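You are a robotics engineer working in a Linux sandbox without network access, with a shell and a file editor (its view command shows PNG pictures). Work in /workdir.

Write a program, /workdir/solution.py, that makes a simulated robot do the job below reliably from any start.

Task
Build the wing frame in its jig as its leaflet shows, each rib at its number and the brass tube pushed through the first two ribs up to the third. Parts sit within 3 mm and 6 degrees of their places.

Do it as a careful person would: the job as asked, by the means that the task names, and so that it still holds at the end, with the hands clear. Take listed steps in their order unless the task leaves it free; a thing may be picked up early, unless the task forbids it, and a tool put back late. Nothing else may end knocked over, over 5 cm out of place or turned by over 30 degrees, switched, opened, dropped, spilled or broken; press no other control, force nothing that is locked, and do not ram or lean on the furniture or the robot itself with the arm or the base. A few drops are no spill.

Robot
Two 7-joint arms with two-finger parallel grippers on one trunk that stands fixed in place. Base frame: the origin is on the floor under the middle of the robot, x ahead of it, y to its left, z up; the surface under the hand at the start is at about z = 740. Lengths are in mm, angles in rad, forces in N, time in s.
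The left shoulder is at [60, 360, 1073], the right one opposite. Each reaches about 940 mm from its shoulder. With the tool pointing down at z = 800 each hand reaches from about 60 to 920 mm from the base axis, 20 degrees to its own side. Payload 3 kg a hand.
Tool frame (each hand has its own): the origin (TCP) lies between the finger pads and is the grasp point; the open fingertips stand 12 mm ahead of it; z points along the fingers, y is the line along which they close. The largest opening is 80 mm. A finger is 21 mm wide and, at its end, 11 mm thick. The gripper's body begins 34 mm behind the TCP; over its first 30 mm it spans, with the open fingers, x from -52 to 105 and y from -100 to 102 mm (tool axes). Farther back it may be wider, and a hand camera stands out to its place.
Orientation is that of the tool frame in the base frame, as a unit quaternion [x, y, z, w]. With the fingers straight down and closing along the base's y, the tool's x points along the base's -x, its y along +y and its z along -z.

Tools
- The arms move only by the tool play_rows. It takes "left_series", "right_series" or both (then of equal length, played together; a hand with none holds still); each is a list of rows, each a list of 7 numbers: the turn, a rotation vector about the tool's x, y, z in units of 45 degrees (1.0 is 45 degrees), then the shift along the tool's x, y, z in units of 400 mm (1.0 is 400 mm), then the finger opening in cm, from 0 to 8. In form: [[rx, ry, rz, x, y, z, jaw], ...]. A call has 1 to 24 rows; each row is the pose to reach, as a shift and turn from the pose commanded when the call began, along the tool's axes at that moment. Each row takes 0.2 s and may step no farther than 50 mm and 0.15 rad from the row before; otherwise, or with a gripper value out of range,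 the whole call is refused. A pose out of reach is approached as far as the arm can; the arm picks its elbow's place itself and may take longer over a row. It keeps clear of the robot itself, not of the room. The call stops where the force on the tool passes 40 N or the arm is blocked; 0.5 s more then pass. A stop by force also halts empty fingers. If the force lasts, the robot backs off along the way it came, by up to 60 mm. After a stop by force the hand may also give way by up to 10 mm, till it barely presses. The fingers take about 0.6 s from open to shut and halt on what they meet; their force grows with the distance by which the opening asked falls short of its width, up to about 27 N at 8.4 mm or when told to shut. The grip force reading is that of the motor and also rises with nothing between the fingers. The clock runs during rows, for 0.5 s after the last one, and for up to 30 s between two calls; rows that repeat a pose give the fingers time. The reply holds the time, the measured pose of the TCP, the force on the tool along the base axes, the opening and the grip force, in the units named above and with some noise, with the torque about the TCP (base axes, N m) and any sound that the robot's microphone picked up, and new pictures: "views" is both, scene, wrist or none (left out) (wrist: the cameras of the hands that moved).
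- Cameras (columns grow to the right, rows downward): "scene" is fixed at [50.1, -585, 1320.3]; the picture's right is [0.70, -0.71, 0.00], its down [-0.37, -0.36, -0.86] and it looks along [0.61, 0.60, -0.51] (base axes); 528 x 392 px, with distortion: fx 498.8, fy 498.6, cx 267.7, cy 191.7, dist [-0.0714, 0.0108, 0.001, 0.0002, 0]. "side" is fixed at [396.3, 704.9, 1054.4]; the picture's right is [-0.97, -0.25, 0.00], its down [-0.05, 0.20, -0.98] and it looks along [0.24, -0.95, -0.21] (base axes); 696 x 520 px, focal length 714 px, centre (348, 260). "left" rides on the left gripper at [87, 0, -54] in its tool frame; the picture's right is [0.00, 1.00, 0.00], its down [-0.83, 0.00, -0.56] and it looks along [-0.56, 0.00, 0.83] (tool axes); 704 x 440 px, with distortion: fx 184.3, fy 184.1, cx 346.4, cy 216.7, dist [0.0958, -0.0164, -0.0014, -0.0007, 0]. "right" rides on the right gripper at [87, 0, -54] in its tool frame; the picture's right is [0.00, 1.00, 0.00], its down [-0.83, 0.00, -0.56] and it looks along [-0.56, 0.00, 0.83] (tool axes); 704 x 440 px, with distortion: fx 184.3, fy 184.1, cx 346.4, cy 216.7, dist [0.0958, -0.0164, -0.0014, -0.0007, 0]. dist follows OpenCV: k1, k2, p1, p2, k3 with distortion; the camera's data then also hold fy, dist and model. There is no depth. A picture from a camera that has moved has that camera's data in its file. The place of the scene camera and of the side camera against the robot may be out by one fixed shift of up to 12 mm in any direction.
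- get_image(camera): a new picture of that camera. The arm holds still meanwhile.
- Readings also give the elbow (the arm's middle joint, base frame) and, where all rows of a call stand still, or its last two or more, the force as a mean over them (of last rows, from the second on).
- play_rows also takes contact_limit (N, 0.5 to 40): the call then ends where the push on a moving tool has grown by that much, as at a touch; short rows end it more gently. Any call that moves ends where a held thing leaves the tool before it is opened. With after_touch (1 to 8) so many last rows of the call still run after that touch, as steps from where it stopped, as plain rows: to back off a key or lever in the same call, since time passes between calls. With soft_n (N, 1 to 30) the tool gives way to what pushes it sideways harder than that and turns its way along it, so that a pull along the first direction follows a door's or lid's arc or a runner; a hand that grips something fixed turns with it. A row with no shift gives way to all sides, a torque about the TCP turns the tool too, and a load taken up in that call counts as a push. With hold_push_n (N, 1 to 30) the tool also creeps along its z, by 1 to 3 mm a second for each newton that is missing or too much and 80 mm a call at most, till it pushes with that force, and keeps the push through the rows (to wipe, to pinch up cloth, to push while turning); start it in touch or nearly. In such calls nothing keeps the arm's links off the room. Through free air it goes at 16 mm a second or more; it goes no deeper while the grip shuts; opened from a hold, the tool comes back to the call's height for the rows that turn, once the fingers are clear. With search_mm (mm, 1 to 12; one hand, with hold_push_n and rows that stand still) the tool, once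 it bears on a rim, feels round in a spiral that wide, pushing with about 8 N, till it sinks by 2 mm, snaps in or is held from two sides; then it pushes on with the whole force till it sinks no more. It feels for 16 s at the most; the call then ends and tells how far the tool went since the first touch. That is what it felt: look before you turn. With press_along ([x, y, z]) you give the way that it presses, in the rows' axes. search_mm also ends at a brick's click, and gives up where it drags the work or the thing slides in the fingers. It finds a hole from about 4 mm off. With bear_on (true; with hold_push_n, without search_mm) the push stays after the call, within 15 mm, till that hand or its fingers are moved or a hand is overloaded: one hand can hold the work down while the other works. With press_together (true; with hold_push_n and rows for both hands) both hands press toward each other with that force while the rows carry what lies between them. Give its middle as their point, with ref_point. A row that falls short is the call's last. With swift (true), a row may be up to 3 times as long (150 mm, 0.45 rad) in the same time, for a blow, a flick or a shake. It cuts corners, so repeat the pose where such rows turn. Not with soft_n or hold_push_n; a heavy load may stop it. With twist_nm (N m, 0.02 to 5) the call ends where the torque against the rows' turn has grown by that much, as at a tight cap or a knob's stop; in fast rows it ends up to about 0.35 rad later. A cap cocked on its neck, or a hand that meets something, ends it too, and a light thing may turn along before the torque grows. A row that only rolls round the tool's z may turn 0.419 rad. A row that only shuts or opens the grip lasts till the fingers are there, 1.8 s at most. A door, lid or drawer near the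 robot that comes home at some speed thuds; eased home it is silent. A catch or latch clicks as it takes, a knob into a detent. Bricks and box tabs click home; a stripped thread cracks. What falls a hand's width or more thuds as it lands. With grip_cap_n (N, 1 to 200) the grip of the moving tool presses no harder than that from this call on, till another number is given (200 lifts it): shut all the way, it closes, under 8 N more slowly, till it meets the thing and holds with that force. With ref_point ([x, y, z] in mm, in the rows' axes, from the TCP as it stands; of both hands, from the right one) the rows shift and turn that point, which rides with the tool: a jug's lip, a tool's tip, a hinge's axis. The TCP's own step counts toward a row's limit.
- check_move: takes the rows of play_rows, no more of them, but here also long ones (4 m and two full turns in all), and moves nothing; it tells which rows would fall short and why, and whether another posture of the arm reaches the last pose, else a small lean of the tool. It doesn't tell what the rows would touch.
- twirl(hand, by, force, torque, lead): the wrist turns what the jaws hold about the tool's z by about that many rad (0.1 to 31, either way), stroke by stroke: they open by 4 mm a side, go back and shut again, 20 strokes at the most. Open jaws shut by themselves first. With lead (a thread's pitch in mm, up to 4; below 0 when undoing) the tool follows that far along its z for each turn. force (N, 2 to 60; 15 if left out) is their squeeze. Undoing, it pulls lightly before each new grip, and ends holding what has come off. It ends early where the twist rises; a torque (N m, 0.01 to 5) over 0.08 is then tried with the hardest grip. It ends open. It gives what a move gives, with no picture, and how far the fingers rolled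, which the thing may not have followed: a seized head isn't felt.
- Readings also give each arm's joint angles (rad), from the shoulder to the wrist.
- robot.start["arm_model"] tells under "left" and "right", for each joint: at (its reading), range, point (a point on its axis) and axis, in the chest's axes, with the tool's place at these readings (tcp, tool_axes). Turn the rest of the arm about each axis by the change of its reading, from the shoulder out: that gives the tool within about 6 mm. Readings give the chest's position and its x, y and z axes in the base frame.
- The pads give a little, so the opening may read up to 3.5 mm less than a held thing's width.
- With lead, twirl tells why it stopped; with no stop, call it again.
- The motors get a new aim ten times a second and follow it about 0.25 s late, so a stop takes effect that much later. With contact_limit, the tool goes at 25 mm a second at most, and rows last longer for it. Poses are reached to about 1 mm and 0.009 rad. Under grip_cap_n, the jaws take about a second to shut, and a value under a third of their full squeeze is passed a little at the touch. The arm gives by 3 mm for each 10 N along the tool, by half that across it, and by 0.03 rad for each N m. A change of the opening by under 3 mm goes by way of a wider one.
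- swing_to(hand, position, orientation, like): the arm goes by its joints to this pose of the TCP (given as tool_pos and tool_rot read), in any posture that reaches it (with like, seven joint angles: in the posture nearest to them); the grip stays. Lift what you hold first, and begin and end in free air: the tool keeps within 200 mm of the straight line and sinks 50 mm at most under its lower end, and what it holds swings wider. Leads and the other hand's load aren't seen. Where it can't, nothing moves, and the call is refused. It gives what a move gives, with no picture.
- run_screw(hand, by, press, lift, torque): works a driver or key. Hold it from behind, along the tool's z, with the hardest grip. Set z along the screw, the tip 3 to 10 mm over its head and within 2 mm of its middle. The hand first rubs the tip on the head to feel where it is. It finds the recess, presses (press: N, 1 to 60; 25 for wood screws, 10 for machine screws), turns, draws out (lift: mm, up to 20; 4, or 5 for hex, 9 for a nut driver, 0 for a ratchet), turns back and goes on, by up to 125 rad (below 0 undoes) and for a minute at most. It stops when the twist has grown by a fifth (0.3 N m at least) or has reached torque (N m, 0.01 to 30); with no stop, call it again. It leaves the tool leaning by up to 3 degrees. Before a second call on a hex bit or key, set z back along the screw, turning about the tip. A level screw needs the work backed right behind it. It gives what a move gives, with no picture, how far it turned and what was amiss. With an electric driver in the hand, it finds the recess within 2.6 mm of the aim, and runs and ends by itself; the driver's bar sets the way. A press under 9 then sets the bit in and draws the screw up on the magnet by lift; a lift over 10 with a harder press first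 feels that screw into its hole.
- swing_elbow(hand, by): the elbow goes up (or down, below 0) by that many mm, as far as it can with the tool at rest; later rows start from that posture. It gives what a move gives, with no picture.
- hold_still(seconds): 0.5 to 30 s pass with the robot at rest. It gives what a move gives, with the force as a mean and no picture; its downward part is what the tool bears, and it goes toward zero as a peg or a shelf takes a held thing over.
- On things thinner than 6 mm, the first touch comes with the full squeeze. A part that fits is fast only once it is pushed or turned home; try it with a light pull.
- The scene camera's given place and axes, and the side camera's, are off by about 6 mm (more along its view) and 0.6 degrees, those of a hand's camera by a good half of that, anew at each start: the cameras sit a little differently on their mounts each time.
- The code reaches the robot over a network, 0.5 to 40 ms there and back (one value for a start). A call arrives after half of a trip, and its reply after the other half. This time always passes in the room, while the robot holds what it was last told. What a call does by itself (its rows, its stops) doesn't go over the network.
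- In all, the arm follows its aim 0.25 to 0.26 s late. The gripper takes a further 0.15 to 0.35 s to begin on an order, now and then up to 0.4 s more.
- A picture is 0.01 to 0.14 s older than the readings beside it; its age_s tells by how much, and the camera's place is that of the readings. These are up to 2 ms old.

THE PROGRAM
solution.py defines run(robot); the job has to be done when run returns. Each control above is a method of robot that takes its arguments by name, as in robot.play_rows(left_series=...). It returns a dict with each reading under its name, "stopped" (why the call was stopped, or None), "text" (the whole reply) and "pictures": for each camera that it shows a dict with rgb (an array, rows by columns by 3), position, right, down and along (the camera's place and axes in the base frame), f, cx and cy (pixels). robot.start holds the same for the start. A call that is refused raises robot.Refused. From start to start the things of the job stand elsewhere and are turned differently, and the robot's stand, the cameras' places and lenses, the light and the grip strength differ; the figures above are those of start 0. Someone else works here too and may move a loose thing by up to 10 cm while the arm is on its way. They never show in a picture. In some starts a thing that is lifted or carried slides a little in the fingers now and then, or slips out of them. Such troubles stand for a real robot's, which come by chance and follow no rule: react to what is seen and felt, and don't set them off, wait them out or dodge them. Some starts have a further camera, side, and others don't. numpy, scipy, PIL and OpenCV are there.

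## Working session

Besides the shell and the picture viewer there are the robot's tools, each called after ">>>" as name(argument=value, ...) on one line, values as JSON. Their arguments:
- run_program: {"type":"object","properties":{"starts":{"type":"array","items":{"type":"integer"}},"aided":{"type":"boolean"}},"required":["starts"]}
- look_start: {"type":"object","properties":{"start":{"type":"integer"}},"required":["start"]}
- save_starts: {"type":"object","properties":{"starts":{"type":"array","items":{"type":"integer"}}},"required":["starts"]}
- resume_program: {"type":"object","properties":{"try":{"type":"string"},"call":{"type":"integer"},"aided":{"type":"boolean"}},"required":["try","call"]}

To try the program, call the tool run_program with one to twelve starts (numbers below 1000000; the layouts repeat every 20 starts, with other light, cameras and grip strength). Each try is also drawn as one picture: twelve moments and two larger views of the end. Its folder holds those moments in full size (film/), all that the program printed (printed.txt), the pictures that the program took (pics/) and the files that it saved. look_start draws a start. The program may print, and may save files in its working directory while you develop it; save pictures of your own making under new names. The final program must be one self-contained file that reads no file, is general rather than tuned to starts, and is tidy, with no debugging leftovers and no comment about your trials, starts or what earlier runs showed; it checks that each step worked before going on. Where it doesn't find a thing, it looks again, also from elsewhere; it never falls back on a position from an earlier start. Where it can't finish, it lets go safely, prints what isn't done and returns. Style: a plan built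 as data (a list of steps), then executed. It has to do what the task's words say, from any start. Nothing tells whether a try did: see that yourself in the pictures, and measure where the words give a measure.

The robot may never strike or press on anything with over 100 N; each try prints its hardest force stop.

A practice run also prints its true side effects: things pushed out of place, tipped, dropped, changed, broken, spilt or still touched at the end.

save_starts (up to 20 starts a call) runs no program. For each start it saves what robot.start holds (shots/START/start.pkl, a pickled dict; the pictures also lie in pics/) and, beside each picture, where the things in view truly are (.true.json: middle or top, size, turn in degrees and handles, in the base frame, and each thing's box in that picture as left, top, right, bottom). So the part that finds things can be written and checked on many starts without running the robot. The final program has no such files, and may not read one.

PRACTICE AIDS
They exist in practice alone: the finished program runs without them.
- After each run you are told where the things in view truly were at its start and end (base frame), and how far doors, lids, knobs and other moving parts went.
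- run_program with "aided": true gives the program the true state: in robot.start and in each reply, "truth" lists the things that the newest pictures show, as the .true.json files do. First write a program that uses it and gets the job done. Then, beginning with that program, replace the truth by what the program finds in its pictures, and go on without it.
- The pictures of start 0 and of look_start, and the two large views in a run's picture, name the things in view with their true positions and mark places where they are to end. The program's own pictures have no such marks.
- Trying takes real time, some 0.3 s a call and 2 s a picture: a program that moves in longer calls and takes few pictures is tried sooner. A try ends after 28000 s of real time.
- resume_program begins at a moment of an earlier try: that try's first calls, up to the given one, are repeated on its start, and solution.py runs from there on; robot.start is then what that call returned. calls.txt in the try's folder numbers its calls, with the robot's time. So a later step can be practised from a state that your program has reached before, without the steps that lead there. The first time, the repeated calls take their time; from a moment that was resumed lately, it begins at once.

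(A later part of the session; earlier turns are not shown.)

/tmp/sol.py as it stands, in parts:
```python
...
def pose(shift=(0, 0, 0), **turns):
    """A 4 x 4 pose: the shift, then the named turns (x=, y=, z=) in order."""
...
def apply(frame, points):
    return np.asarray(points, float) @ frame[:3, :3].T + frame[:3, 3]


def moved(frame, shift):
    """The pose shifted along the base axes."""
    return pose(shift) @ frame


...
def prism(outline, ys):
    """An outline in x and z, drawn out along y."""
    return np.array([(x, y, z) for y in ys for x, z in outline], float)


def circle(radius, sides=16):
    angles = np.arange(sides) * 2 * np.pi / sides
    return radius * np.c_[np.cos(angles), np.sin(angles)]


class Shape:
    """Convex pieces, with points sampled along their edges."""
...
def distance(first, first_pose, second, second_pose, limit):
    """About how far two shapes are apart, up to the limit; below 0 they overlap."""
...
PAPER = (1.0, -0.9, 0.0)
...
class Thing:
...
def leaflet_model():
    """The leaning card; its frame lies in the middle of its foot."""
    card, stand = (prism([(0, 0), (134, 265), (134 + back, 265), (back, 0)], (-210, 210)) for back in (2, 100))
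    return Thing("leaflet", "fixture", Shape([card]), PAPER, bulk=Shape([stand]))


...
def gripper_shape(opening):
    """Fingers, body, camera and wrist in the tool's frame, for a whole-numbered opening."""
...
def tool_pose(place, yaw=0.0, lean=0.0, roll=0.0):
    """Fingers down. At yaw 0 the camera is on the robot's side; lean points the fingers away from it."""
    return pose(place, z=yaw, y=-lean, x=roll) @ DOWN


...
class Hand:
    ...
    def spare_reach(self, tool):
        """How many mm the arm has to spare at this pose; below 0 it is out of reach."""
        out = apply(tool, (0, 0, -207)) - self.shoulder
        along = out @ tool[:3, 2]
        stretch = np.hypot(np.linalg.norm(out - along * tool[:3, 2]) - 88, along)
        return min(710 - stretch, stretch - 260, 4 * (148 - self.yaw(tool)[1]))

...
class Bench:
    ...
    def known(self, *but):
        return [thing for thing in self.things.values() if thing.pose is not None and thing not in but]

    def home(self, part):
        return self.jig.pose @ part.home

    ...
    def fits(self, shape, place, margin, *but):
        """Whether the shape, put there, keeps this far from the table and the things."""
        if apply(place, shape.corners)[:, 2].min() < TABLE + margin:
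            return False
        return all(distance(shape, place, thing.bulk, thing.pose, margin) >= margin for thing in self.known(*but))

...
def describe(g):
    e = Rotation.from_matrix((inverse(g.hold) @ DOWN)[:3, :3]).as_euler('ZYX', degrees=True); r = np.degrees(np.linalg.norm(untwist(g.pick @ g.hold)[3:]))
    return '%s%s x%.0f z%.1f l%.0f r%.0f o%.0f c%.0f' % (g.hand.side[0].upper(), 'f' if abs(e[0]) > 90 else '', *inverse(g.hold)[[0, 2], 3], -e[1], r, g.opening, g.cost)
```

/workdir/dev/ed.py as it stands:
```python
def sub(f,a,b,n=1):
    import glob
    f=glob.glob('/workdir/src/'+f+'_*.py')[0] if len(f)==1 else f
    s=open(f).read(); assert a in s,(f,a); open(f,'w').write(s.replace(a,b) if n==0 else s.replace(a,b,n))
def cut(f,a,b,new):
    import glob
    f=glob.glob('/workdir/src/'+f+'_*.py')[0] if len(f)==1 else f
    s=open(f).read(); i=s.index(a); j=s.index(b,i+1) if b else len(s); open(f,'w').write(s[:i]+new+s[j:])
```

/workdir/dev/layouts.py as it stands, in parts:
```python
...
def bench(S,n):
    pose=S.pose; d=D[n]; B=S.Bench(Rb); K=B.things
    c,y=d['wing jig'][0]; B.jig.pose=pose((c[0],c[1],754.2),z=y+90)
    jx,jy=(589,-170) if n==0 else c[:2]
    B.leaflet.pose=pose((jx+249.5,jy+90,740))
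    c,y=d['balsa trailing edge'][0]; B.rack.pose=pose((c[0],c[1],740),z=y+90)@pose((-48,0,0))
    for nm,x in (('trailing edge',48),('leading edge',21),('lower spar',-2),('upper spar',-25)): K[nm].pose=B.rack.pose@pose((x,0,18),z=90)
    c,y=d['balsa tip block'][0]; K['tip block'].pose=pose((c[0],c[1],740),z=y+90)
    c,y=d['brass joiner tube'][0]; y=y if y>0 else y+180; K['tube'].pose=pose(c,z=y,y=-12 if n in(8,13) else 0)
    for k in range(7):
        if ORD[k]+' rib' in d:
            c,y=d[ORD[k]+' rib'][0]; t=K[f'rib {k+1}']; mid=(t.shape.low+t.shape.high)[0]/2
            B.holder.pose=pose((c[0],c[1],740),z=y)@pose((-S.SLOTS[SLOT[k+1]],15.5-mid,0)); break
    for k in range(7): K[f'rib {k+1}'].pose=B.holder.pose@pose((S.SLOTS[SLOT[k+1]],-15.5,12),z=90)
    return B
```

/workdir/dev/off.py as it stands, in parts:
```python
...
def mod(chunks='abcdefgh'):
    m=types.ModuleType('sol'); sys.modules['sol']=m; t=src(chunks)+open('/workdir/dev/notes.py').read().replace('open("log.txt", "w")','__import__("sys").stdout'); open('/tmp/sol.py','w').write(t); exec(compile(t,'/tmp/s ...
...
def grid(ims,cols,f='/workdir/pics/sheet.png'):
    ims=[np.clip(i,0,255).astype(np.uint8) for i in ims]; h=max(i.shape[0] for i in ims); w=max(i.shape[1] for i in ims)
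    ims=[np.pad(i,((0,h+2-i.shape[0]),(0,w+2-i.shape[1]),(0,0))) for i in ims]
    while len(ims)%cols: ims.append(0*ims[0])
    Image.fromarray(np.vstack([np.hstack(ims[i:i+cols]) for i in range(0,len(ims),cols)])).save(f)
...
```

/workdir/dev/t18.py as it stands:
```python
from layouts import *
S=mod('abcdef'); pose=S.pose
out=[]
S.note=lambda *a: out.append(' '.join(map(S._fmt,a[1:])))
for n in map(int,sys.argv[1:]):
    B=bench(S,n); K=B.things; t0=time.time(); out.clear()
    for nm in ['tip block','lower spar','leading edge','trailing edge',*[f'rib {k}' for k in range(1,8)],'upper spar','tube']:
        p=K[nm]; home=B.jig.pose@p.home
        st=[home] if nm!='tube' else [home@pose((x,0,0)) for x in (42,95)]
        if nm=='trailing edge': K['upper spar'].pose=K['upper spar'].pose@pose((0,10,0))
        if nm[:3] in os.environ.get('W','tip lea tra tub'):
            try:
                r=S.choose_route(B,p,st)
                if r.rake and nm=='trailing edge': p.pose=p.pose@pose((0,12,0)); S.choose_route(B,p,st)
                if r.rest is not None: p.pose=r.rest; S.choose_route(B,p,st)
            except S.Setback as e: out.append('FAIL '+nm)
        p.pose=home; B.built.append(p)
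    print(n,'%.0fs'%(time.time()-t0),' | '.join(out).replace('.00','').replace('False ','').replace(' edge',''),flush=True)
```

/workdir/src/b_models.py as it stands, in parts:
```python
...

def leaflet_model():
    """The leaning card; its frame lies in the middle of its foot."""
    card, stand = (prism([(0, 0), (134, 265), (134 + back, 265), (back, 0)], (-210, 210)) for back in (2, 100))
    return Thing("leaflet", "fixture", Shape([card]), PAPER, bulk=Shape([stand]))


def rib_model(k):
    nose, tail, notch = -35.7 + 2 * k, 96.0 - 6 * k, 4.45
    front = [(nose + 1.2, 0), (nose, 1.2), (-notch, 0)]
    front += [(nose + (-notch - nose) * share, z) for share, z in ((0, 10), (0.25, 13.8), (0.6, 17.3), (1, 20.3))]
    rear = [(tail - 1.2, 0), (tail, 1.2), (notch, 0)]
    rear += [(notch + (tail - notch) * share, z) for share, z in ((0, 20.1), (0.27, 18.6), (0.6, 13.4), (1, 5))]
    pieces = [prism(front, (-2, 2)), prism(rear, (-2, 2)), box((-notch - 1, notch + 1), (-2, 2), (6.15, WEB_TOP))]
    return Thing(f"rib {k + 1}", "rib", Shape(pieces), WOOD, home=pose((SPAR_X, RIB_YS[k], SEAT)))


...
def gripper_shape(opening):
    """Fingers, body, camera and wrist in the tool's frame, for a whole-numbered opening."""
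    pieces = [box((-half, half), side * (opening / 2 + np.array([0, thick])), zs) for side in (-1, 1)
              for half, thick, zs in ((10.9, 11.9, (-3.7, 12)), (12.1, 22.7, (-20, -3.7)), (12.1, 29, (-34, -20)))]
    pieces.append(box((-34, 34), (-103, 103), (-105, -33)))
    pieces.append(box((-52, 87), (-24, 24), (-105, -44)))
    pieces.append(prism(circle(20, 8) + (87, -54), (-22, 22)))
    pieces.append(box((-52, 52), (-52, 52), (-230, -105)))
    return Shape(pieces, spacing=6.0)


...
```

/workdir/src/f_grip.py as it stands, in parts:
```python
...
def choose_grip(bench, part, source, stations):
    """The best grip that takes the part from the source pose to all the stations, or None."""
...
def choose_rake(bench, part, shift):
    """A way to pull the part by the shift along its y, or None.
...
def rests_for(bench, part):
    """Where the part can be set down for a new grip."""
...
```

```bash
cd /workdir/dev; cp -r ../src /tmp/src_before_final; python - <<'E'
from ed import *
cut('b','def leaflet_model','def rib_model','''def leaflet_model():
    """The leaning card; its frame lies under the middle of its lower edge."""
    card = prism([(0, 4), (150, 265), (152, 265), (2, 4)], (-210, 210))
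    stand = prism([(-5, 0), (151, 265), (230, 265), (100, 0)], (-210, 210))
    return Thing("leaflet", "fixture", Shape([card]), PAPER, bulk=Shape([stand]))


''')
sub('b','(-103, 103)','(-101, 101)')
E
sed -i 's/jx+249.5/jx+250/' layouts.py
(W='tip lea tra tub' python t18.py 0 1 2 3 4 5 6 7 8 9 > /tmp/a.txt &  W='tip lea tra tub' python t18.py 10 11 12 13 14 15 16 17 18 19 > /tmp/b.txt; wait); cat /tmp/a.txt /tmp/b.txt | cut -c1-420
grep -E "=====|tube|block|jig" ../all.txt | cut -c1-90 | awk '/=====/{printf "\n%s ",$2; next}{printf "%s", $0}' | sed 's/\.0//g; s/\[[0-9]*, [0-9]*, [0-9]*\] \(-\?[0-9]\)/\1/2g; s/   */ /g; s/balsa tip //; s/brass joiner //' | cut -c1-170
```

```text
0 19s FAIL tip block | right True 0 1 -25 7 4 | leading 21.80 20 R x-55 z9.5 l0 r6 o14 c13 | right 25 1 -25 3 3.50 | trailing 18.53 48 R x-55 z9.5 l0 r6 o29 c8 | right True 8 1 -25 -1 8.50 | trailing 17.93 36 R x-55 z9.5 l0 r6 o29 c8 | tube 8 0 R x18 z2.0 l0 r0 o13 c8
1 10s tip block 18.71 0 Lf x-3 z18.0 l-8 r0 o42 c19 | right True 20 1 -25 5 6 | leading 26.36 20 R x-55 z9.5 l0 r9 o15 c17 | FAIL trailing | FAIL tube
2 21s left True 0 1 0 3 15.55 | tip block 12.33 20 R x-3 z15.0 l0 r0 o42 c3 | right True 0 1 -25 7 4 | leading 21.80 20 R x-55 z9.5 l0 r6 o14 c13 | right 25 1 -25 3 3.50 | trailing 18.53 48 R x-55 z9.5 l0 r6 o29 c8 | right True 8 1 -25 -1 8.50 | trailing 17.93 36 R x-55 z9.5 l0 r6 o29 c8 | tube 8 0 R x18 z2.0 l0 r0 o13 c8
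3 7s tip block 35.73 0 True Lf x-17 z18.0 l8 r0 o42 c16 | tip block 14 0 R x-17 z18.0 l0 r0 o35 c14 | right True 16 1 -25 5 5.50 | leading 15.81 16 R x-55 z9.5 l0 r3 o21 c7 | right True 30 -1 -25 -1 10 | trailing 16.13 48 R x-55 z9.5 l0 r3 o28 c6 | right True 20 1 -25 -1 9.50 | trailing 15.53 36 R x-55 z9.5 l0 r3 o28 c6 | tube 12.50 0 R x18 z2.0 l0 r0 o11 c12
4 24s left True 8 1 0 3 16.55 | tip block 16.94 56 R x-3 z15.0 l0 r0 o42 c6 | right True 0 1 -25 7 4 | leading 21.80 20 R x-55 z9.5 l0 r6 o14 c13 | right 16 1 25 3 3.50 | trailing 18 52 R x-55 z9.5 l0 r3 o24 c7 | right True 8 1 -25 -1 8.50 | trailing 17.40 40 R x-55 z9.5 l0 r3 o24 c7 | tube 8 0 R x18 z2.0 l0 r0 o13 c8
5 21s tip block 29.33 0 True L x-3 z18.0 l-16 r0 o42 c14 | tip block 9 0 Rf x-3 z15.0 l0 r0 o38 c9 | right True 0 1 -25 7 4 | leading 19.93 16 R x-11 z9.5 l0 r6 o21 c11 | right True 30 -1 25 -1 10 | trailing 18 52 R x-55 z9.5 l0 r3 o24 c7 | right True 8 1 -25 -1 8.50 | trailing 17.40 40 R x-55 z9.5 l0 r3 o24 c7 | tube 3.33 0 R x18 z2.0 l0 r0 o20 c3
6 12s left True 0 1 0 3 15.55 | tip block 14 20 L x-3 z15.0 l0 r0 o38 c5 | right True 0 1 -25 7 4 | leading 14.53 16 R x-55 z9.5 l0 r3 o21 c6 | right True 20 1 -25 -1 9.50 | trailing 15.93 44 R x-55 z9.5 l0 r3 o28 c6 | right True 0 1 -25 -1 8 | trailing 15.33 32 R x-55 z9.5 l0 r3 o28 c6 | tube 8 0 R x18 z2.0 l0 r0 o13 c8
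7 12s left True 0 1 0 3 15.55 | tip block 41.93 12 True Lf x-17 z18.0 l0 r0 o42 c13 | tip block 14 0 R x-17 z18.0 l0 r0 o35 c14 | right True 0 1 -25 7 4 | leading 16.93 16 R x-55 z9.5 l0 r6 o21 c8 | right True 20 1 25 -1 9.50 | trailing 16.13 48 R x-55 z9.5 l0 r3 o28 c6 | right True 8 1 -25 -1 8.50 | trailing 15.53 36 R x-55 z9.5 l0 r3 o28 c6 | tube 3.33 0 R x18 z2.0 l0 r0 o20 c3
8 14s left True 8 1 0 3 16.55 | tip block 43.02 28 Lf x-17 z18.0 l-8 r5 o35 c34 | right True 0 1 -25 7 4 | leading 16.73 12 R x-55 z9.5 l0 r6 o21 c8 | right True 16 1 -25 -1 9 | trailing 15.93 44 R x-55 z9.5 l0 r3 o28 c6 | right True 8 1 -25 -1 8.50 | trailing 15.33 32 R x-55 z9.5 l0 r3 o28 c6 | FAIL tube
9 22s left True 16 -1 0 3 17.55 | tip block 36.65 40 R x-17 z18.0 l8 r5 o37 c27 | right True 0 1 -25 7 4 | leading 21.80 20 R x-55 z9.5 l0 r6 o14 c13 | right 25 1 -25 3 3.50 | trailing 18.53 48 R x-55 z9.5 l0 r6 o29 c8 | right True 8 1 -25 -1 8.50 | trailing 17.93 36 R x-55 z9.5 l0 r6 o29 c8 | tube 8 0 R x18 z2.0 l0 r0 o13 c8
10 12s left True 0 1 0 3 15.55 | tip block 17.08 16 Lf x-3 z15.0 l0 r0 o42 c8 | right True 8 1 -25 7 4.50 | leading 16.93 16 R x-55 z9.5 l0 r6 o21 c8 | right 16 1 -25 3 3.50 | trailing 16.13 48 R x-55 z9.5 l0 r3 o28 c6 | right True 16 1 -25 -1 9 | trailing 15.53 36 R x-55 z9.5 l0 r3 o28 c6 | tube 5 0 R x18 z2.0 l0 r0 o16 c5
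11 9s tip block 26.91 0 True L x-3 z18.0 l0 r5 o44 c12 | tip block 9 0 Rf x-3 z15.0 l0 r0 o38 c9 | right True 0 1 -25 7 4 | leading 14.53 16 R x-55 z9.5 l0 r3 o21 c6 | right True 8 1 -25 -1 8.50 | trailing 15.93 44 R x-55 z9.5 l0 r3 o28 c6 | right True 0 1 -25 -1 8 | trailing 15.33 32 R x-55 z9.5 l0 r3 o28 c6 | tube 8 0 R x18 z2.0 l0 r0 o13 c8
12 6s FAIL tip block | right True 8 1 -25 7 4.50 | leading 14.53 16 R x-55 z9.5 l0 r3 o21 c6 | right True 16 1 -25 -1 9 | trailing 15.73 40 R x-55 z9.5 l0 r3 o28 c6 | right True 16 1 -25 -1 9 | trailing 15.13 28 R x-55 z9.5 l0 r3 o28 c6 | tube 3.33 0 R x18 z2.0 l0 r0 o20 c3
13 17s left True 8 1 0 3 16.55 | tip block 22.30 28 R x-3 z18.0 l8 r0 o42 c13 | right True 0 1 -25 7 4 | leading 21.80 20 R x-55 z9.5 l0 r6 o14 c13 | right 25 1 -25 3 3.50 | trailing 18.53 48 R x-55 z9.5 l0 r6 o29 c8 | right True 8 1 -25 -1 8.50 | trailing 17.93 36 R x-55 z9.5 l0 r6 o29 c8 | tube 9.33 0 R x18 z8.5 l0 r0 o20 c9
14 11s left True 16 1 0 3 17.55 | tip block 44.13 56 True Lf x-17 z18.0 l0 r0 o42 c13 | tip block 14 0 R x-17 z18.0 l0 r0 o35 c14 | right True 16 1 -25 5 5.50 | leading 21.80 20 R x-55 z9.5 l0 r6 o14 c13 | right 25 1 -25 3 3.50 | trailing 18.53 48 R x-55 z9.5 l0 r6 o29 c8 | right True 20 1 -25 -1 9.50 | trailing 17.93 36 R x-55 z9.5 l0 r6 o29 c8 | tube 3.33 0 R x18 z2.0 l0 r0 o20 c3
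15 14s tip block 22.02 0 Lf x12 z18.0 l0 r0 o42 c22 | right True 0 1 -25 7 4 | leading 16.20 16 R x-55 z9.5 l0 r3 o17 c7 | right True 16 1 -25 -1 9 | trailing 15.93 44 R x-55 z9.5 l0 r3 o28 c6 | right True 0 1 -25 -1 8 | trailing 15.33 32 R x-55 z9.5 l0 r3 o28 c6 | tube 5 0 R x18 z2.0 l0 r0 o16 c5
16 14s FAIL tip block | right True 8 1 -25 7 4.50 | leading 21.80 20 R x-55 z9.5 l0 r6 o14 c13 | right 25 1 -25 3 3.50 | trailing 18.53 48 R x-55 z9.5 l0 r6 o29 c8 | right True 16 1 -25 -1 9 | trailing 17.93 36 R x-55 z9.5 l0 r6 o29 c8 | FAIL tube
17 17s left True 0 1 0 3 15.55 | tip block 17.38 40 R x-3 z15.0 l0 r0 o42 c7 | right True 0 1 -25 7 4 | leading 16.93 16 R x-55 z9.5 l0 r6 o21 c8 | right True 30 -1 -25 -1 10 | trailing 16.13 48 R x-55 z9.5 l0 r3 o28 c6 | right True 8 1 -25 -1 8.50 | trailing 15.53 36 R x-55 z9.5 l0 r3 o28 c6 | tube 12.50 0 R x18 z2.0 l0 r0 o11 c12
18 25s left True 0 1 0 3 15.55 | tip block 27.54 20 Lf x-17 z18.0 l0 r0 o35 c19 | right True 0 1 -25 7 4 | leading 21.80 20 R x-55 z9.5 l0 r6 o14 c13 | right 25 1 -25 3 3.50 | trailing 18.53 48 R x-55 z9.5 l0 r6 o29 c8 | right True 8 1 -25 -1 8.50 | trailing 17.93 36 R x-55 z9.5 l0 r6 o29 c8 | tube 8 0 R x18 z2.0 l0 r0 o13 c8
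19 12s tip block 28.44 0 True L x-3 z18.0 l-16 r0 o42 c13 | tip block 9 0 Rf x-3 z15.0 l0 r0 o38 c9 | right True 16 1 -25 5 5.50 | leading 19.37 16 R x-55 z9.5 l0 r6 o21 c11 | right True 30 -1 -25 -1 10 | trailing 19.49 48 R x-55 z9.5 l0 r6 o29 c9 | right True 25 -1 -25 -1 9.50 | trailing 18.89 36 R x-55 z9.5 l0 r6 o29 c9 | tube 10.13 0 R x18 z2.0 l0 r0 o13 c10

0 block [796, 156, 750] [30, 103, 20] 8 [740, 760] tube [727, -170, 762] -90 [758, 766] wing jig [575, -191, 763] -83 [740, 787]
1 block [823, 250, 750] [30, 103, 20] 17 [740, 760] tube [755, -15, 744] 91 [740, 748] wing jig [639, -70, 763] -90 [740, 787]
2 block [721, 39, 750] [30, 103, 20] -15 [740, 760] tube [677, -220, 762] -90 [758, 766] wing jig [539, -220, 763] -90 [740, 787]
3 block [809, 211, 750] [30, 103, 20] 21 [740, 760] tube [762, -108, 762] -90 [758, 766] wing jig [639, -120, 763] -90 [740, 787]
4 block [738, 89, 750] [30, 103, 20] -13 [740, 760] tube [673, -177, 762] -88 [758, 766] wing jig [539, -170, 763] -90 [740, 787]
5 block [788, 216, 750] [30, 103, 20] -2 [740, 760] tube [721, -134, 762] -88 [758, 766] wing jig [589, -120, 763] -90 [740, 787]
6 block [720, 199, 750] [30, 103, 20] -17 [740, 760] tube [668, -51, 762] -92 [758, 766] wing jig [539, -70, 763] -90 [740, 787]
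7 block [765, 101, 750] [30, 103, 20] 9 [740, 760] tube [718, -181, 762] -88 [758, 766] wing jig [589, -170, 763] -90 [740, 787]
8 block [793, 183, 750] [30, 103, 20] 3 [740, 760] tube [718, -80, 760] 87 [744, 775] wing jig [589, -120, 763] -90 [740, 787]
9 block [780, 89, 750] [30, 103, 20] 21 [740, 760] tube [727, -220, 762] -90 [758, 766] wing jig [589, -220, 763] -90 [740, 787]
10 block [766, 167, 750] [30, 103, 20] 8 [740, 760] tube [722, -55, 762] -92 [758, 766] wing jig [589, -70, 763] -90 [740, 787]
11 block [769, 108, 750] [30, 103, 20] -17 [740, 760] tube [713, -217, 762] -89 [758, 766] wing jig [589, -220, 763] -90 [740, 787]
12 block [852, 85, 750] [30, 103, 20] -3 [740, 760] tube [765, -202, 762] -92 [758, 766] wing jig [639, -220, 763] -90 [740, 787]
13 block [770, 46, 750] [30, 103, 20] -5 [740, 760] tube [714, -96, 754] -104 [739, 768] wing jig [589, -170, 763] -90 [740, 787]
14 block [830, 137, 750] [30, 103, 20] 13 [740, 760] tube [774, -122, 762] -91 [758, 766] wing jig [639, -120, 763] -90 [740, 787]
15 block [724, 203, 750] [30, 103, 20] 5 [740, 760] tube [666, -119, 762] -89 [758, 766] wing jig [539, -120, 763] -90 [740, 787]
16 block [842, 1, 750] [30, 103, 20] -10 [740, 760] tube [755, -282, 744] 86 [739, 749] wing jig [639, -220, 763] -90 [740, 787]
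17 block [729, 102, 750] [30, 103, 20] 3 [740, 760] tube [671, -149, 762] -91 [758, 766] wing jig [539, -170, 763] -90 [740, 787]
18 block [724, 183, 750] [30, 103, 20] 7 [740, 760] tube [677, -120, 762] -90 [758, 766] wing jig [539, -120, 763] -90 [740, 787]
19 block [828, 266, 750] [30, 103, 20] -2 [740, 760] tube [763, -68, 762] -89 [758, 766] wing jig [639, -70, 763] -90 [740, 787]
```

```bash
cd /workdir/dev; cat > t27.py <<'E'
from layouts import *
S=mod('abcdef'); pose=S.pose
n=int(sys.argv[1]); B=bench(S,n); K=B.things
for nm in ['tip block','lower spar','leading edge']:
    K[nm].pose=B.home(K[nm]); B.built.append(K[nm])
K['upper spar'].pose=K['upper spar'].pose@pose((0,10,0))
part=K['trailing edge']; side=1; half=8; fingers=S.gripper_shape(80)
import itertools
for facing,lean,hand,along,level in itertools.product((1,-1),(0,8,16,20,25,30,35),B.hands,(-25,25),(-1,3)):
    def tool_at(back): return S.tool_pose((along, -side * back, level), -90 * side * facing, lean * facing) @ pose((-10.9 * facing, 0, -12))
    sp=hand.spare_reach(part.pose@tool_at(12))
    if sp<-15 or (hand.side=='left') != (along>0): continue
    touch = next(back for back in np.arange(half + 8, -half, -0.5) if S.distance(fingers, tool_at(back - 0.5), part.shape, np.eye(4), 1) <= 0)
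    r=[]
    for back in (max(touch,half-3)+2,touch-22,touch-48):
        T=part.pose@tool_at(back)
        d={t.name:S.distance(fingers,T,t.bulk,t.pose,5) for t in B.known(part)}; k=min(d,key=d.get); r.append('%s %.1f'%(k,d[k]))
    print(facing,lean,hand.side,along,level,'spare %.0f touch %.1f'%(sp,touch),r)
E
python t27.py 1
```

```text
1 25 right -25 -1 spare -13 touch 9.5 ['leaflet -4.2', 'stick holder 3.4', 'stick holder 4.6']
1 25 right -25 3 spare -12 touch 3.5 ['leaflet 1.7', 'stick holder 4.6', 'stick holder 4.6']
1 30 right -25 -1 spare -3 touch 10.0 ['upper spar -6.4', 'stick holder -4.5', 'jig 2.6']
1 30 right -25 3 spare -2 touch 3.5 ['upper spar -1.8', 'stick holder 3.0', 'stick holder 4.6']
1 35 right -25 -1 spare 6 touch 10.5 ['upper spar -14.8', 'stick holder -9.2', 'jig -5.6']
1 35 right -25 3 spare 7 touch 3.5 ['stick holder -9.9', 'stick holder -1.1', 'jig -2.5']
-1 25 right -25 -1 spare -13 touch 9.5 ['leaflet -12.6', 'stick holder 4.6', 'stick holder 4.6']
-1 25 right -25 3 spare -12 touch 3.5 ['leaflet -6.7', 'stick holder 4.6', 'stick holder 4.6']
-1 30 right -25 -1 spare -3 touch 10.0 ['leaflet -3.0', 'stick holder 4.6', 'stick holder 4.6']
-1 30 right -25 3 spare -2 touch 3.5 ['leaflet 3.4', 'stick holder 4.6', 'stick holder 4.6']
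-1 35 right -25 -1 spare 6 touch 10.5 ['leaflet -1.7', 'stick holder 4.6', 'stick holder 4.6']
-1 35 right -25 3 spare 7 touch 3.5 ['stick holder 4.6', 'stick holder 4.6', 'stick holder 4.6']
```

```bash
cd /workdir/dev; cat > t28.py <<'E'
from layouts import *
S=mod('abcdef'); pose=S.pose
import itertools
ims=[]
for n in map(int,sys.argv[1:]):
    B=bench(S,n); K=B.things
    im=np.full((760,480,3),255,np.uint8)
    for t in B.known():
        sh=t.bulk
        c=S.apply(t.pose,sh.corners)
        if t.name=='leaflet': c=c[c[:,2]<741]
        if t.name=='jig':
            for p in S.apply(t.pose,sh.centres): cv2.circle(im,(int(p[0]-440),int(340-p[1])),3,(0,0,0),-1)
        cv2.polylines(im,[cv2.convexHull(np.int32(np.c_[c[:,0]-440,340-c[:,1]]))],True,(200,100,0) if t.kind!='fixture' else (0,0,0))
    cv2.putText(im,str(n),(5,20),0,.7,(0,0,255),2); ims.append(im)
grid(ims,len(ims))
E
python t28.py 0 12 16 13
```

```text
(no output)
```

View /workdir/pics/sheet.png

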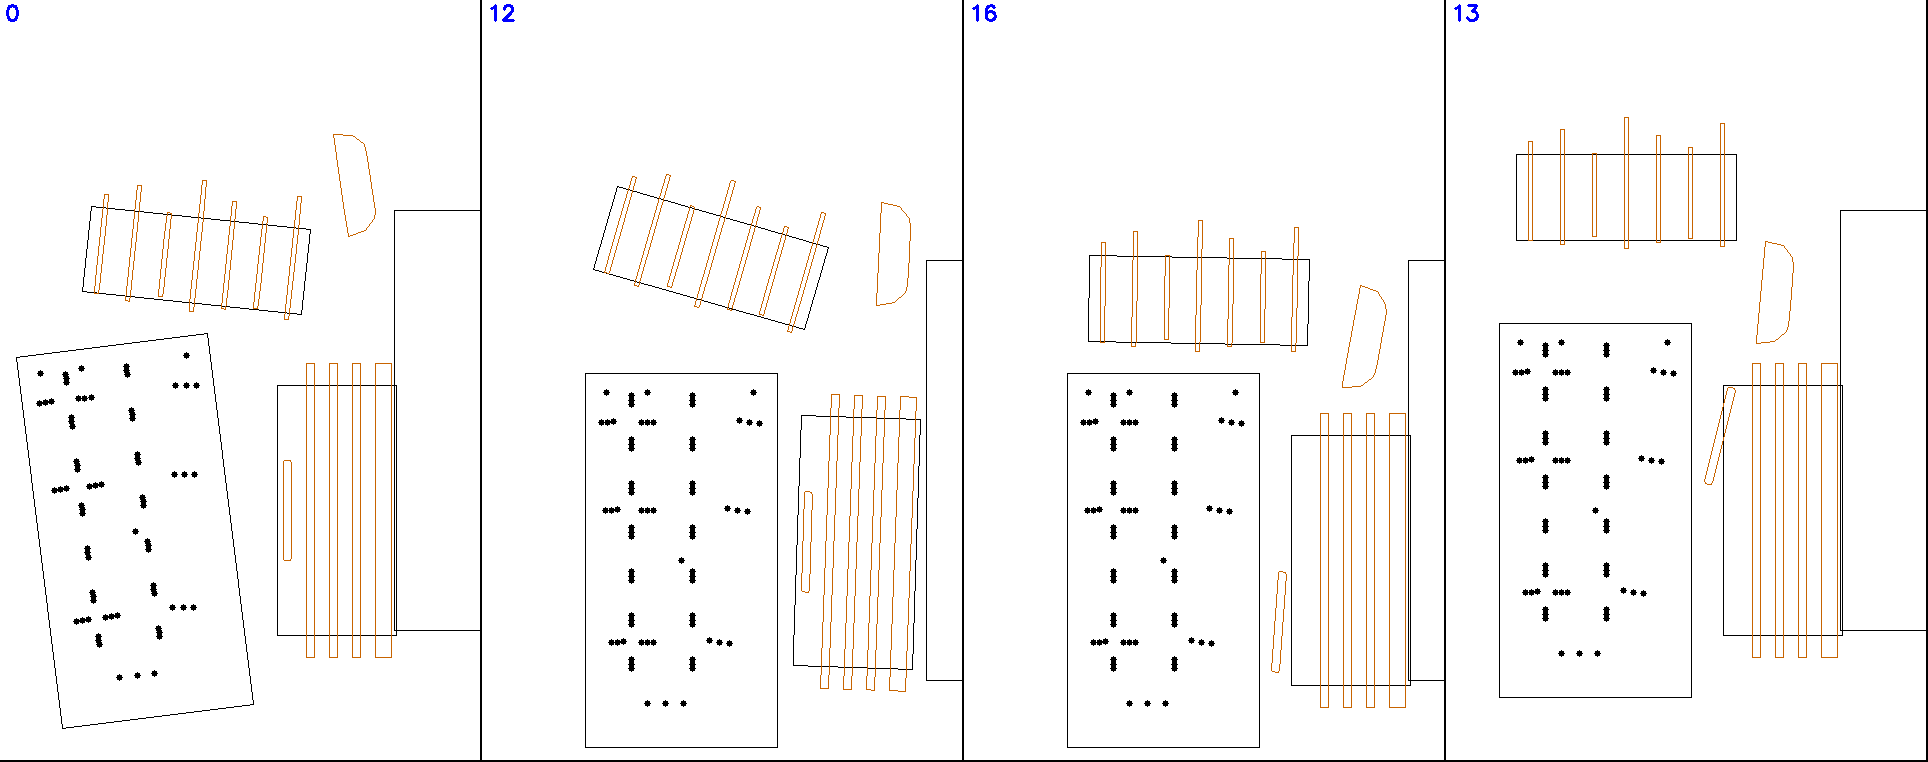

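```bash
cd /workdir/dev; cat > t29.py <<'E'
from layouts import *
S=mod('abcdef'); pose=S.pose
import itertools
for n in map(int,sys.argv[1:]):
    B=bench(S,n); K=B.things; part=K['tip block']; toward=-np.sign(part.pose[0,1])
    print('layout',n)
    for shift in range(0,60,8):
        src=part.pose@pose((0,toward*shift,0))
        ok=B.fits(part.shape,S.moved(src,(0,0,2.5)),1,part)
        g=S.choose_grip(B,part,src,[src])
        gs=[S.choose_grip(B,part,src,[r]) for r in S.rests_for(B,part)]
        print(shift,ok,g and S.describe(g),'| rests',[x and S.describe(x) for x in gs], 'rake',bool(shift and S.choose_rake(B,part,toward*shift)))
    print('onward',[ (lambda g:g and S.describe(g))(S.choose_grip(B,part,r,[B.home(part)])) for r in S.rests_for(B,part)])
E
python t29.py 0 12 16 | grep -v '#0 rake'
```

```text
layout 0
0 True Lf x-3 z18.0 l8 r0 o42 c13 | rests [None, None, None, None] rake False
8 True Lf x-3 z18.0 l8 r0 o42 c13 | rests [None, None, None, None] rake True
16 True Lf x-3 z18.0 l8 r0 o42 c13 | rests [None, None, None, None] rake True
24 True Lf x12 z18.0 l0 r0 o42 c16 | rests [None, None, None, None] rake True
32 True Lf x12 z18.0 l0 r0 o42 c16 | rests [None, None, None, None] rake True
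40 False Lf x12 z18.0 l0 r0 o42 c16 | rests [None, None, None, None] rake True
48 False Lf x-3 z15.0 l0 r0 o42 c7 | rests [None, 'Lf x-17 z18.0 l0 r10 o36 c37', None, None] rake True
56 False Lf x-3 z15.0 l0 r0 o42 c7 | rests [None, 'Lf x-17 z18.0 l8 r0 o35 c20', None, None] rake True
onward ['Rf x-3 z15.0 l0 r0 o38 c9', 'R x-17 z18.0 l0 r0 o35 c14', None, None]
layout 12
0 True None | rests [None, None, None, None] rake False
8 True None | rests [None, None, None, None] rake True
16 True None | rests [None, None, None, None] rake True
24 True None | rests [None, None, None, None] rake True
32 True None | rests [None, None, None, None] rake True
40 True None | rests [None, None, None, None] rake True
48 True None | rests [None, None, None, None] rake True
56 False None | rests [None, None, None, None] rake True
onward ['Rf x-3 z15.0 l0 r0 o38 c9', 'R x-17 z18.0 l0 r0 o35 c14', None, None]
layout 16
0 True None | rests [None, None, None, None] rake False
8 True None | rests [None, None, None, None] rake False
16 True None | rests [None, None, None, None] rake False
24 True None | rests [None, None, None, None] rake False
32 True None | rests [None, None, None, None] rake False
40 True None | rests [None, None, None, None] rake False
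48 False None | rests [None, None, None, None] rake False
56 False None | rests [None, None, None, None] rake False
onward ['Rf x-3 z15.0 l0 r0 o38 c9', 'R x-17 z18.0 l0 r0 o35 c14', None, None]
```

```bash
cd /workdir/dev; cat > t30.py <<'E'
from layouts import *
S=mod('abcdef'); pose=S.pose
import itertools
for n in map(int,sys.argv[1:]):
    B=bench(S,n); K=B.things; part=K['tip block']; toward=-np.sign(part.pose[0,1])
    print('layout',n)
    for shift,fw in ((0,0),(20,0),(30,0),(40,0),(48,0),(40,20),(40,-20),(60,-30),(60,30)):
        src=part.pose@pose((fw,toward*shift,0)); out=[]
        ok=B.fits(part.shape,S.moved(src,(0,0,2.5)),1,part)
        for hand,flip,along,lean in itertools.product(B.hands,(0,180),(-17,-3,14),(0,8,-8,16,-16,24,-24,32,-32)):
            for roll in (0,5,-5,10,-10,15,-15):
                pick=pose((0,0,10),x=roll)@S.moved(S.tool_pose((along,0,18),flip,lean),(0,0,-10))
                if hand.spare_reach(src@pick)>3 and B.fits(S.gripper_shape(round(30+20*np.sin(np.radians(abs(roll)))+5)),src@pick,1.8,part):
                    out.append((abs(roll),abs(lean),'%s%s x%d l%d r%d'%(hand.side[0],'f' if flip else '',along,lean,roll))); break
        print(shift,fw,ok,[o[2] for o in sorted(out)[:9]])
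E
python t30.py 12 16
```

```text
layout 12
0 0 True []
20 0 True []
30 0 True []
40 0 True []
48 0 True []
40 20 True []
40 -20 True []
60 -30 False []
60 30 False ['lf x14 l-8 r0', 'lf x14 l0 r5', 'lf x14 l8 r5']
layout 16
0 0 True []
20 0 True []
30 0 True []
40 0 True []
48 0 False []
40 20 True []
40 -20 True []
60 -30 False ['r x-17 l0 r0', 'r x-17 l8 r0', 'r x-17 l16 r0', 'r x-3 l16 r0']
60 30 False []
```

```bash
cd /workdir/dev; cat > t30.py <<'E'
from layouts import *
S=mod('abcdef'); pose=S.pose
import itertools
for n in map(int,sys.argv[1:]):
    B=bench(S,n); K=B.things; part=K['tip block']; toward=-np.sign(part.pose[0,1])
    print('layout',n)
    for shift,fw in ((0,0),(20,0),(30,0),(40,0),(48,0),(40,30),(40,60),(40,-20)):
        src=part.pose@pose((fw,toward*shift,0)); out=[]
        ok=B.fits(part.shape,S.moved(src,(0,0,2.5)),1,part)
        for hand,flip,along,h,lean in itertools.product(B.hands,(0,180),(-30,-22,-3,14,22),(18,20),(0,8,-8,16,-16,24,-24,32,-32)):
            for roll in (0,3,-3,6,-6,9,-9,12,-12,16,-16):
                pick=pose((0,0,10),x=roll)@S.moved(S.tool_pose((along,0,h),flip,lean),(0,0,-10))
                sp=hand.spare_reach(src@pick)
                if sp>0 and B.fits(S.gripper_shape(round(30+20*np.sin(np.radians(abs(roll)))+5)),src@pick,1.2,part):
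                    out.append((abs(roll),abs(lean),'%s%s x%d h%d l%d r%d s%d'%(hand.side[0],'f' if flip else '',along,h,lean,roll,sp))); break
        print(shift,fw,ok,len(out),[o[2] for o in sorted(out)[:6]])
E
python t30.py 12 > /tmp/a.txt & python t30.py 16; wait; cat /tmp/a.txt
```

```text
layout 16
0 0 True 0 []
20 0 True 1 ['r x-30 h20 l8 r-9 s0']
30 0 True 0 []
40 0 True 0 []
48 0 False 0 []
40 30 True 0 []
40 60 True 3 ['l x22 h20 l-24 r-3 s2', 'lf x22 h20 l24 r-3 s2', 'l x22 h20 l-32 r-3 s0']
40 -20 True 12 ['r x-30 h18 l8 r0 s3', 'r x-30 h20 l8 r0 s3', 'r x-22 h18 l16 r0 s11', 'r x-22 h20 l16 r0 s11', 'r x-30 h18 l16 r0 s15', 'r x-30 h20 l16 r0 s15']
layout 12
0 0 True 0 []
20 0 True 5 ['lf x22 h20 l24 r-6 s8', 'lf x14 h20 l8 r-9 s9', 'lf x22 h20 l8 r-9 s11', 'lf x14 h20 l0 r-12 s12', 'lf x22 h20 l0 r-12 s14']
30 0 True 9 ['lf x14 h20 l24 r-3 s8', 'lf x-22 h20 l8 r-6 s0', 'lf x-3 h18 l8 r-6 s5', 'lf x-3 h20 l8 r-6 s5', 'lf x-3 h20 l16 r-6 s10', 'lf x-3 h20 l24 r-6 s13']
40 0 True 3 ['lf x22 h20 l8 r0 s2', 'lf x22 h20 l16 r0 s7', 'lf x22 h20 l24 r3 s0']
48 0 True 0 []
40 30 True 11 ['lf x22 h18 l0 r0 s3', 'lf x22 h20 l0 r0 s3', 'lf x22 h18 l8 r0 s8', 'lf x22 h20 l8 r0 s8', 'lf x22 h18 l16 r0 s12', 'lf x22 h20 l-8 r-3 s6']
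40 60 True 76 ['l x-3 h18 l0 r0 s0', 'l x-3 h20 l0 r0 s0', 'l x14 h18 l0 r0 s5', 'l x14 h20 l0 r0 s5', 'l x22 h18 l0 r0 s7', 'l x22 h20 l0 r0 s7']
40 -20 True 3 ['lf x-22 h20 l16 r-3 s1', 'lf x-22 h20 l8 r-6 s3', 'lf x-30 h20 l8 r-6 s1']
```

```bash
cd /workdir/dev; cat > t30.py <<'E'
from layouts import *
S=mod('abcdef'); pose=S.pose
import itertools
n=int(sys.argv[1]); sg=int(sys.argv[2])
B=bench(S,n); K=B.things; part=K['tip block']
print('layout',n)
for piv,turn in ((40,10),(40,20),(40,30),(40,40),(80,10),(80,15),(80,20),(80,25)):
    src=part.pose@pose((-sg*piv,0,0),z=sg*turn)@pose((sg*piv,0,0)); out=[]
    ok=B.fits(part.shape,S.moved(src,(0,0,2.5)),1,part)
    for hand,flip,along,h,lean in itertools.product(B.hands,(0,180),(-28,-17,-3,14,22),(18,),(0,8,-8,16,-16,24,-24,32,-32)):
        for roll in (0,3,-3,6,-6,9,-9,12,-12):
            pick=pose((0,0,10),x=roll)@S.moved(S.tool_pose((along,0,h),flip,lean),(0,0,-10))
            sp=hand.spare_reach(src@pick)
            if sp>3 and B.fits(S.gripper_shape(round(30+20*np.sin(np.radians(abs(roll)))+5)),src@pick,1.8,part):
                out.append((abs(roll),abs(lean),'%s%s x%d l%d r%d s%d'%(hand.side[0],'f' if flip else '',along,lean,roll,sp))); break
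    print(piv,turn,src[:2,3],ok,len(out),[o[2] for o in sorted(out)[:6]])
fingers=S.gripper_shape(0); side=1
for facing,lean,skew,level in itertools.product((1,-1),(16,24,30,36,42),(0,20*-sg),(3,7)):
    hand=B.hands[sg>0]
    def tool_at(back): return S.tool_pose((sg*40, -side * back, level), -90 * side * facing+skew, lean * facing) @ pose((-10.9 * facing, 0, -12))
    sp=hand.spare_reach(part.pose@tool_at(20))
    if sp<0: continue
    touch = next((back for back in np.arange(28, -15, -0.5) if S.distance(fingers, tool_at(back - 0.5), part.shape, np.eye(4), 1) <= 0),None)
    if touch is None: continue
    r=[]
    for back in (touch+2,touch-22,touch-45):
        T=part.pose@tool_at(back)
        d={t.name:S.distance(fingers,T,t.bulk,t.pose,5) for t in B.known(part)}; k=min(d,key=d.get); r.append('%s %.1f'%(k,d[k]))
    print(facing,lean,skew,hand.side,level,'spare %.0f touch %.1f'%(sp,touch),r)
E
python t30.py 12 1 > /tmp/a.txt & python t30.py 16 -1; wait; cat /tmp/a.txt
```

```text
layout 16
40 10 [835.27   2.8 ] True 0 []
40 20 [828.95   5.75] True 0 []
40 30 [823.23   9.75] True 0 []
40 40 [818.3   14.68] False 0 []
80 10 [828.53   4.61] True 0 []
80 15 [822.08   7.28] True 0 []
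80 20 [815.89  10.5 ] True 0 []
80 25 [810.01  14.25] False 0 []
1 30 20 right 3 spare 6 touch 22.0 ['leading edge 2.7', 'jig -10.8', 'jig -17.2']
1 30 20 right 7 spare 7 touch 19.5 ['jig 3.5', 'jig -7.0', 'jig -15.8']
1 36 0 right 3 spare 6 touch 20.0 ['rib 2 -9.2', 'jig -9.9', 'rib 4 -12.5']
1 36 0 right 7 spare 7 touch 16.5 ['rib 2 -8.3', 'jig -9.9', 'rib 4 -12.9']
1 36 20 right 3 spare 15 touch 25.5 ['upper spar -2.1', 'jig -13.5', 'jig -15.9']
1 36 20 right 7 spare 16 touch 20.0 ['jig 0.9', 'jig -16.9', 'jig -17.1']
1 42 0 right 3 spare 13 touch 23.5 ['rib 2 -9.2', 'jig -9.9', 'rib holder -10.3']
1 42 0 right 7 spare 14 touch 17.5 ['rib 2 -9.2', 'jig -9.9', 'rib 4 -10.9']
1 42 20 right 3 spare 21 touch 28.0 ['upper spar -7.0', 'jig -12.6', 'jig -19.2']
1 42 20 right 7 spare 22 touch 21.5 ['upper spar -0.9', 'jig -13.7', 'jig -21.0']
-1 30 20 right 3 spare 6 touch 22.0 ['leading edge 2.7', 'rib 2 2.5', 'rib 2 2.7']
-1 30 20 right 7 spare 7 touch 19.5 ['jig 5.0', 'rib 2 3.0', 'jig 5.0']
-1 36 0 right 3 spare 6 touch 20.0 ['upper spar 1.4', 'rib 2 -0.6', 'rib 2 -2.7']
-1 36 0 right 7 spare 7 touch 16.5 ['upper spar 4.4', 'rib 2 1.5', 'rib 2 -1.6']
-1 36 20 right 3 spare 15 touch 25.5 ['upper spar 0.1', 'rib 2 0.4', 'rib 2 -0.7']
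-1 36 20 right 7 spare 16 touch 20.0 ['upper spar 3.7', 'rib 2 -0.6', 'jig 5.0']
-1 42 0 right 3 spare 13 touch 23.5 ['upper spar -3.0', 'rib 2 -3.8', 'rib 2 -5.5']
-1 42 0 right 7 spare 14 touch 17.5 ['upper spar 0.7', 'rib 2 -2.5', 'rib 2 -4.9']
-1 42 20 right 3 spare 21 touch 28.0 ['upper spar -4.2', 'upper spar -3.0', 'rib 2 -3.4']
-1 42 20 right 7 spare 22 touch 21.5 ['upper spar -0.9', 'rib 2 -4.3', 'rib 6 3.1']
layout 12
40 10 [845.03  84.76] True 0 []
40 20 [838.21  83.31] True 4 ['lf x22 l16 r0 s3', 'lf x14 l24 r0 s10', 'lf x22 l24 r0 s14', 'lf x14 l16 r-3 s7']
40 30 [831.75  80.7 ] True 9 ['lf x22 l8 r0 s3', 'lf x14 l16 r0 s13', 'lf x22 l16 r0 s18', 'lf x-17 l24 r0 s5', 'lf x-3 l24 r0 s15', 'lf x14 l24 r0 s26']
40 40 [825.83  77.  ] True 7 ['lf x14 l8 r0 s6', 'lf x-3 l16 r0 s10', 'lf x14 l16 r0 s24', 'lf x-17 l24 r0 s14', 'lf x-3 l24 r0 s26', 'lf x14 l24 r0 s39']
80 10 [838.06  84.51] True 0 []
80 15 [831.18  83.36] True 5 ['lf x22 l16 r0 s5', 'lf x14 l24 r0 s10', 'lf x22 l24 r0 s13', 'lf x22 l8 r-3 s3', 'lf x14 l16 r-3 s9']
80 20 [824.42  81.61] True 3 ['lf x14 l16 r0 s12', 'lf x-3 l24 r0 s13', 'lf x-3 l16 r-3 s10']
80 25 [817.84  79.28] True 4 ['lf x-3 l16 r0 s11', 'lf x-17 l24 r0 s14', 'lf x-3 l24 r0 s23', 'lf x-3 l8 r-3 s4']
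1 24 0 left 3 spare 2 touch 14.5 ['rib 2 -6.4', 'rib 6 -3.3', 'rib 4 -2.4']
1 24 0 left 7 spare 3 touch 7.0 ['rib 2 -1.8', 'rib 6 -0.6', 'rib 4 -4.5']
1 24 -20 left 3 spare 3 touch 18.5 ['jig 5.0', 'jig 5.0', 'rib 2 3.7']
1 24 -20 left 7 spare 4 touch 10.0 ['jig 5.0', 'jig 5.0', 'jig 5.0']
1 30 0 left 3 spare 14 touch 14.5 ['rib 2 -11.7', 'rib 6 -4.6', 'rib 4 -11.1']
1 30 0 left 7 spare 15 touch 7.0 ['rib 2 -5.3', 'rib 6 -4.6', 'rib 4 -11.9']
1 30 -20 left 3 spare 15 touch 18.5 ['jig 5.0', 'jig 5.0', 'rib 2 2.7']
1 30 -20 left 7 spare 16 touch 10.0 ['jig 5.0', 'rib 2 2.7', 'jig 5.0']
1 36 0 left 3 spare 23 touch 15.0 ['rib 2 -11.2', 'rib 6 -4.6', 'rib 4 -13.5']
1 36 0 left 7 spare 24 touch 7.0 ['rib 2 -6.3', 'rib 6 -6.0', 'rib 4 -17.4']
1 36 -20 left 3 spare 24 touch 18.5 ['jig 5.0', 'rib 2 2.3', 'rib 2 1.0']
1 36 -20 left 7 spare 25 touch 10.0 ['jig 5.0', 'rib 2 -1.2', 'jig 5.0']
1 42 0 left 3 spare 29 touch 15.0 ['rib 2 -16.8', 'rib 6 -6.6', 'rib 4 -7.5']
1 42 0 left 7 spare 30 touch 7.0 ['rib 2 -10.8', 'rib 6 -6.6', 'rib 4 -11.9']
1 42 -20 left 3 spare 30 touch 18.5 ['jig 5.0', 'rib 2 -2.6', 'rib 2 -0.1']
1 42 -20 left 7 spare 31 touch 10.0 ['jig 5.0', 'rib 2 -3.8', 'rib 6 0.5']
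-1 24 0 left 3 spare 2 touch 14.5 ['jig 5.0', 'jig 5.0', 'jig 5.0']
-1 24 0 left 7 spare 3 touch 7.0 ['jig 5.0', 'jig 5.0', 'jig 5.0']
-1 24 -20 left 3 spare 3 touch 18.5 ['leaflet -2.2', 'jig 5.0', 'rib 2 3.7']
-1 24 -20 left 7 spare 4 touch 10.0 ['jig 5.0', 'jig 5.0', 'jig 5.0']
-1 30 0 left 3 spare 14 touch 14.5 ['jig 5.0', 'jig 5.0', 'jig 5.0']
-1 30 0 left 7 spare 15 touch 7.0 ['jig 5.0', 'jig 5.0', 'rib 2 4.2']
-1 30 -20 left 3 spare 15 touch 18.5 ['jig 5.0', 'jig 5.0', 'rib 2 2.7']
-1 30 -20 left 7 spare 16 touch 10.0 ['jig 5.0', 'rib 2 2.7', 'jig 5.0']
-1 36 0 left 3 spare 23 touch 15.0 ['jig 5.0', 'rib 2 2.4', 'rib 2 1.8']
-1 36 0 left 7 spare 24 touch 7.0 ['jig 5.0', 'rib 2 4.6', 'rib 2 0.3']
-1 36 -20 left 3 spare 24 touch 18.5 ['jig 5.0', 'rib 2 2.3', 'rib 2 1.0']
-1 36 -20 left 7 spare 25 touch 10.0 ['jig 5.0', 'rib 2 -1.2', 'jig 5.0']
-1 42 0 left 3 spare 29 touch 15.0 ['jig 5.0', 'rib 2 -2.9', 'rib 2 -2.4']
-1 42 0 left 7 spare 30 touch 7.0 ['jig 5.0', 'rib 2 1.2', 'rib 2 -3.9']
-1 42 -20 left 3 spare 25 touch 18.5 ['jig 5.0', 'rib 2 -2.6', 'rib 2 -0.1']
-1 42 -20 left 7 spare 25 touch 10.0 ['jig 5.0', 'rib 2 -3.8', 'rib 6 0.5']
```

```bash
cd /workdir/dev; cat > t30.py <<'E'
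from layouts import *
S=mod('abcdef'); pose=S.pose
import itertools
n=int(sys.argv[1])
B=bench(S,n); K=B.things; part=K['tip block']
print('layout',n)
for shift in (0,10,20,30,40):
    src=part.pose@pose((0,shift,0)); out=[]
    for hand,flip,along,low,lean in itertools.product(B.hands,(0,180),(-25,-15,-5,3),(8,),(0,8,-8,16,-16,24,-24,32,-32,40,-40)):
        for roll in (0,3,-3,6,-6,9,-9,12,-12):
            sq=S.tool_pose((along,0,low),flip,lean)@pose((-10.9*np.sign(lean),0,-12))
            pick=pose((0,0,10),x=roll)@S.moved(sq,(0,0,-10))
            sp=hand.spare_reach(src@pick)
            if sp>3 and B.fits(S.gripper_shape(round(30+20*np.sin(np.radians(abs(roll)))+5)),src@pick,1.8,part):
                out.append((abs(roll),abs(lean),'%s%s x%d l%d r%d s%d (%.0f %.0f)'%(hand.side[0],'f' if flip else '',along,lean,roll,sp,*sq[[0,2],3]))); break
    print(shift,src[:2,3],len(out),[o[2] for o in sorted(out)[:6]])
E
python t30.py 12 1 > /tmp/a.txt & python t30.py 16 -1; wait; cat /tmp/a.txt
```

```text
layout 16
0 [842.   1.] 0 []
10 [832.15   2.74] 0 []
20 [822.3    4.47] 1 ['r x-25 l16 r-9 s5 (-18 23)']
30 [812.46   6.21] 0 []
40 [802.61   7.95] 0 []
layout 12
0 [852.  85.] 0 []
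10 [842.01  85.52] 0 []
20 [832.03  86.05] 1 ['lf x3 l24 r-9 s12 (-2 23)']
30 [822.04  86.57] 15 ['lf x3 l32 r-3 s7 (0 24)', 'lf x-5 l8 r-6 s3 (-14 21)', 'lf x3 l8 r-6 s5 (-6 21)', 'lf x-5 l16 r-6 s8 (-12 23)', 'lf x3 l16 r-6 s10 (-4 23)', 'lf x-15 l24 r-6 s10 (-20 23)']
40 [812.05  87.09] 0 []
```

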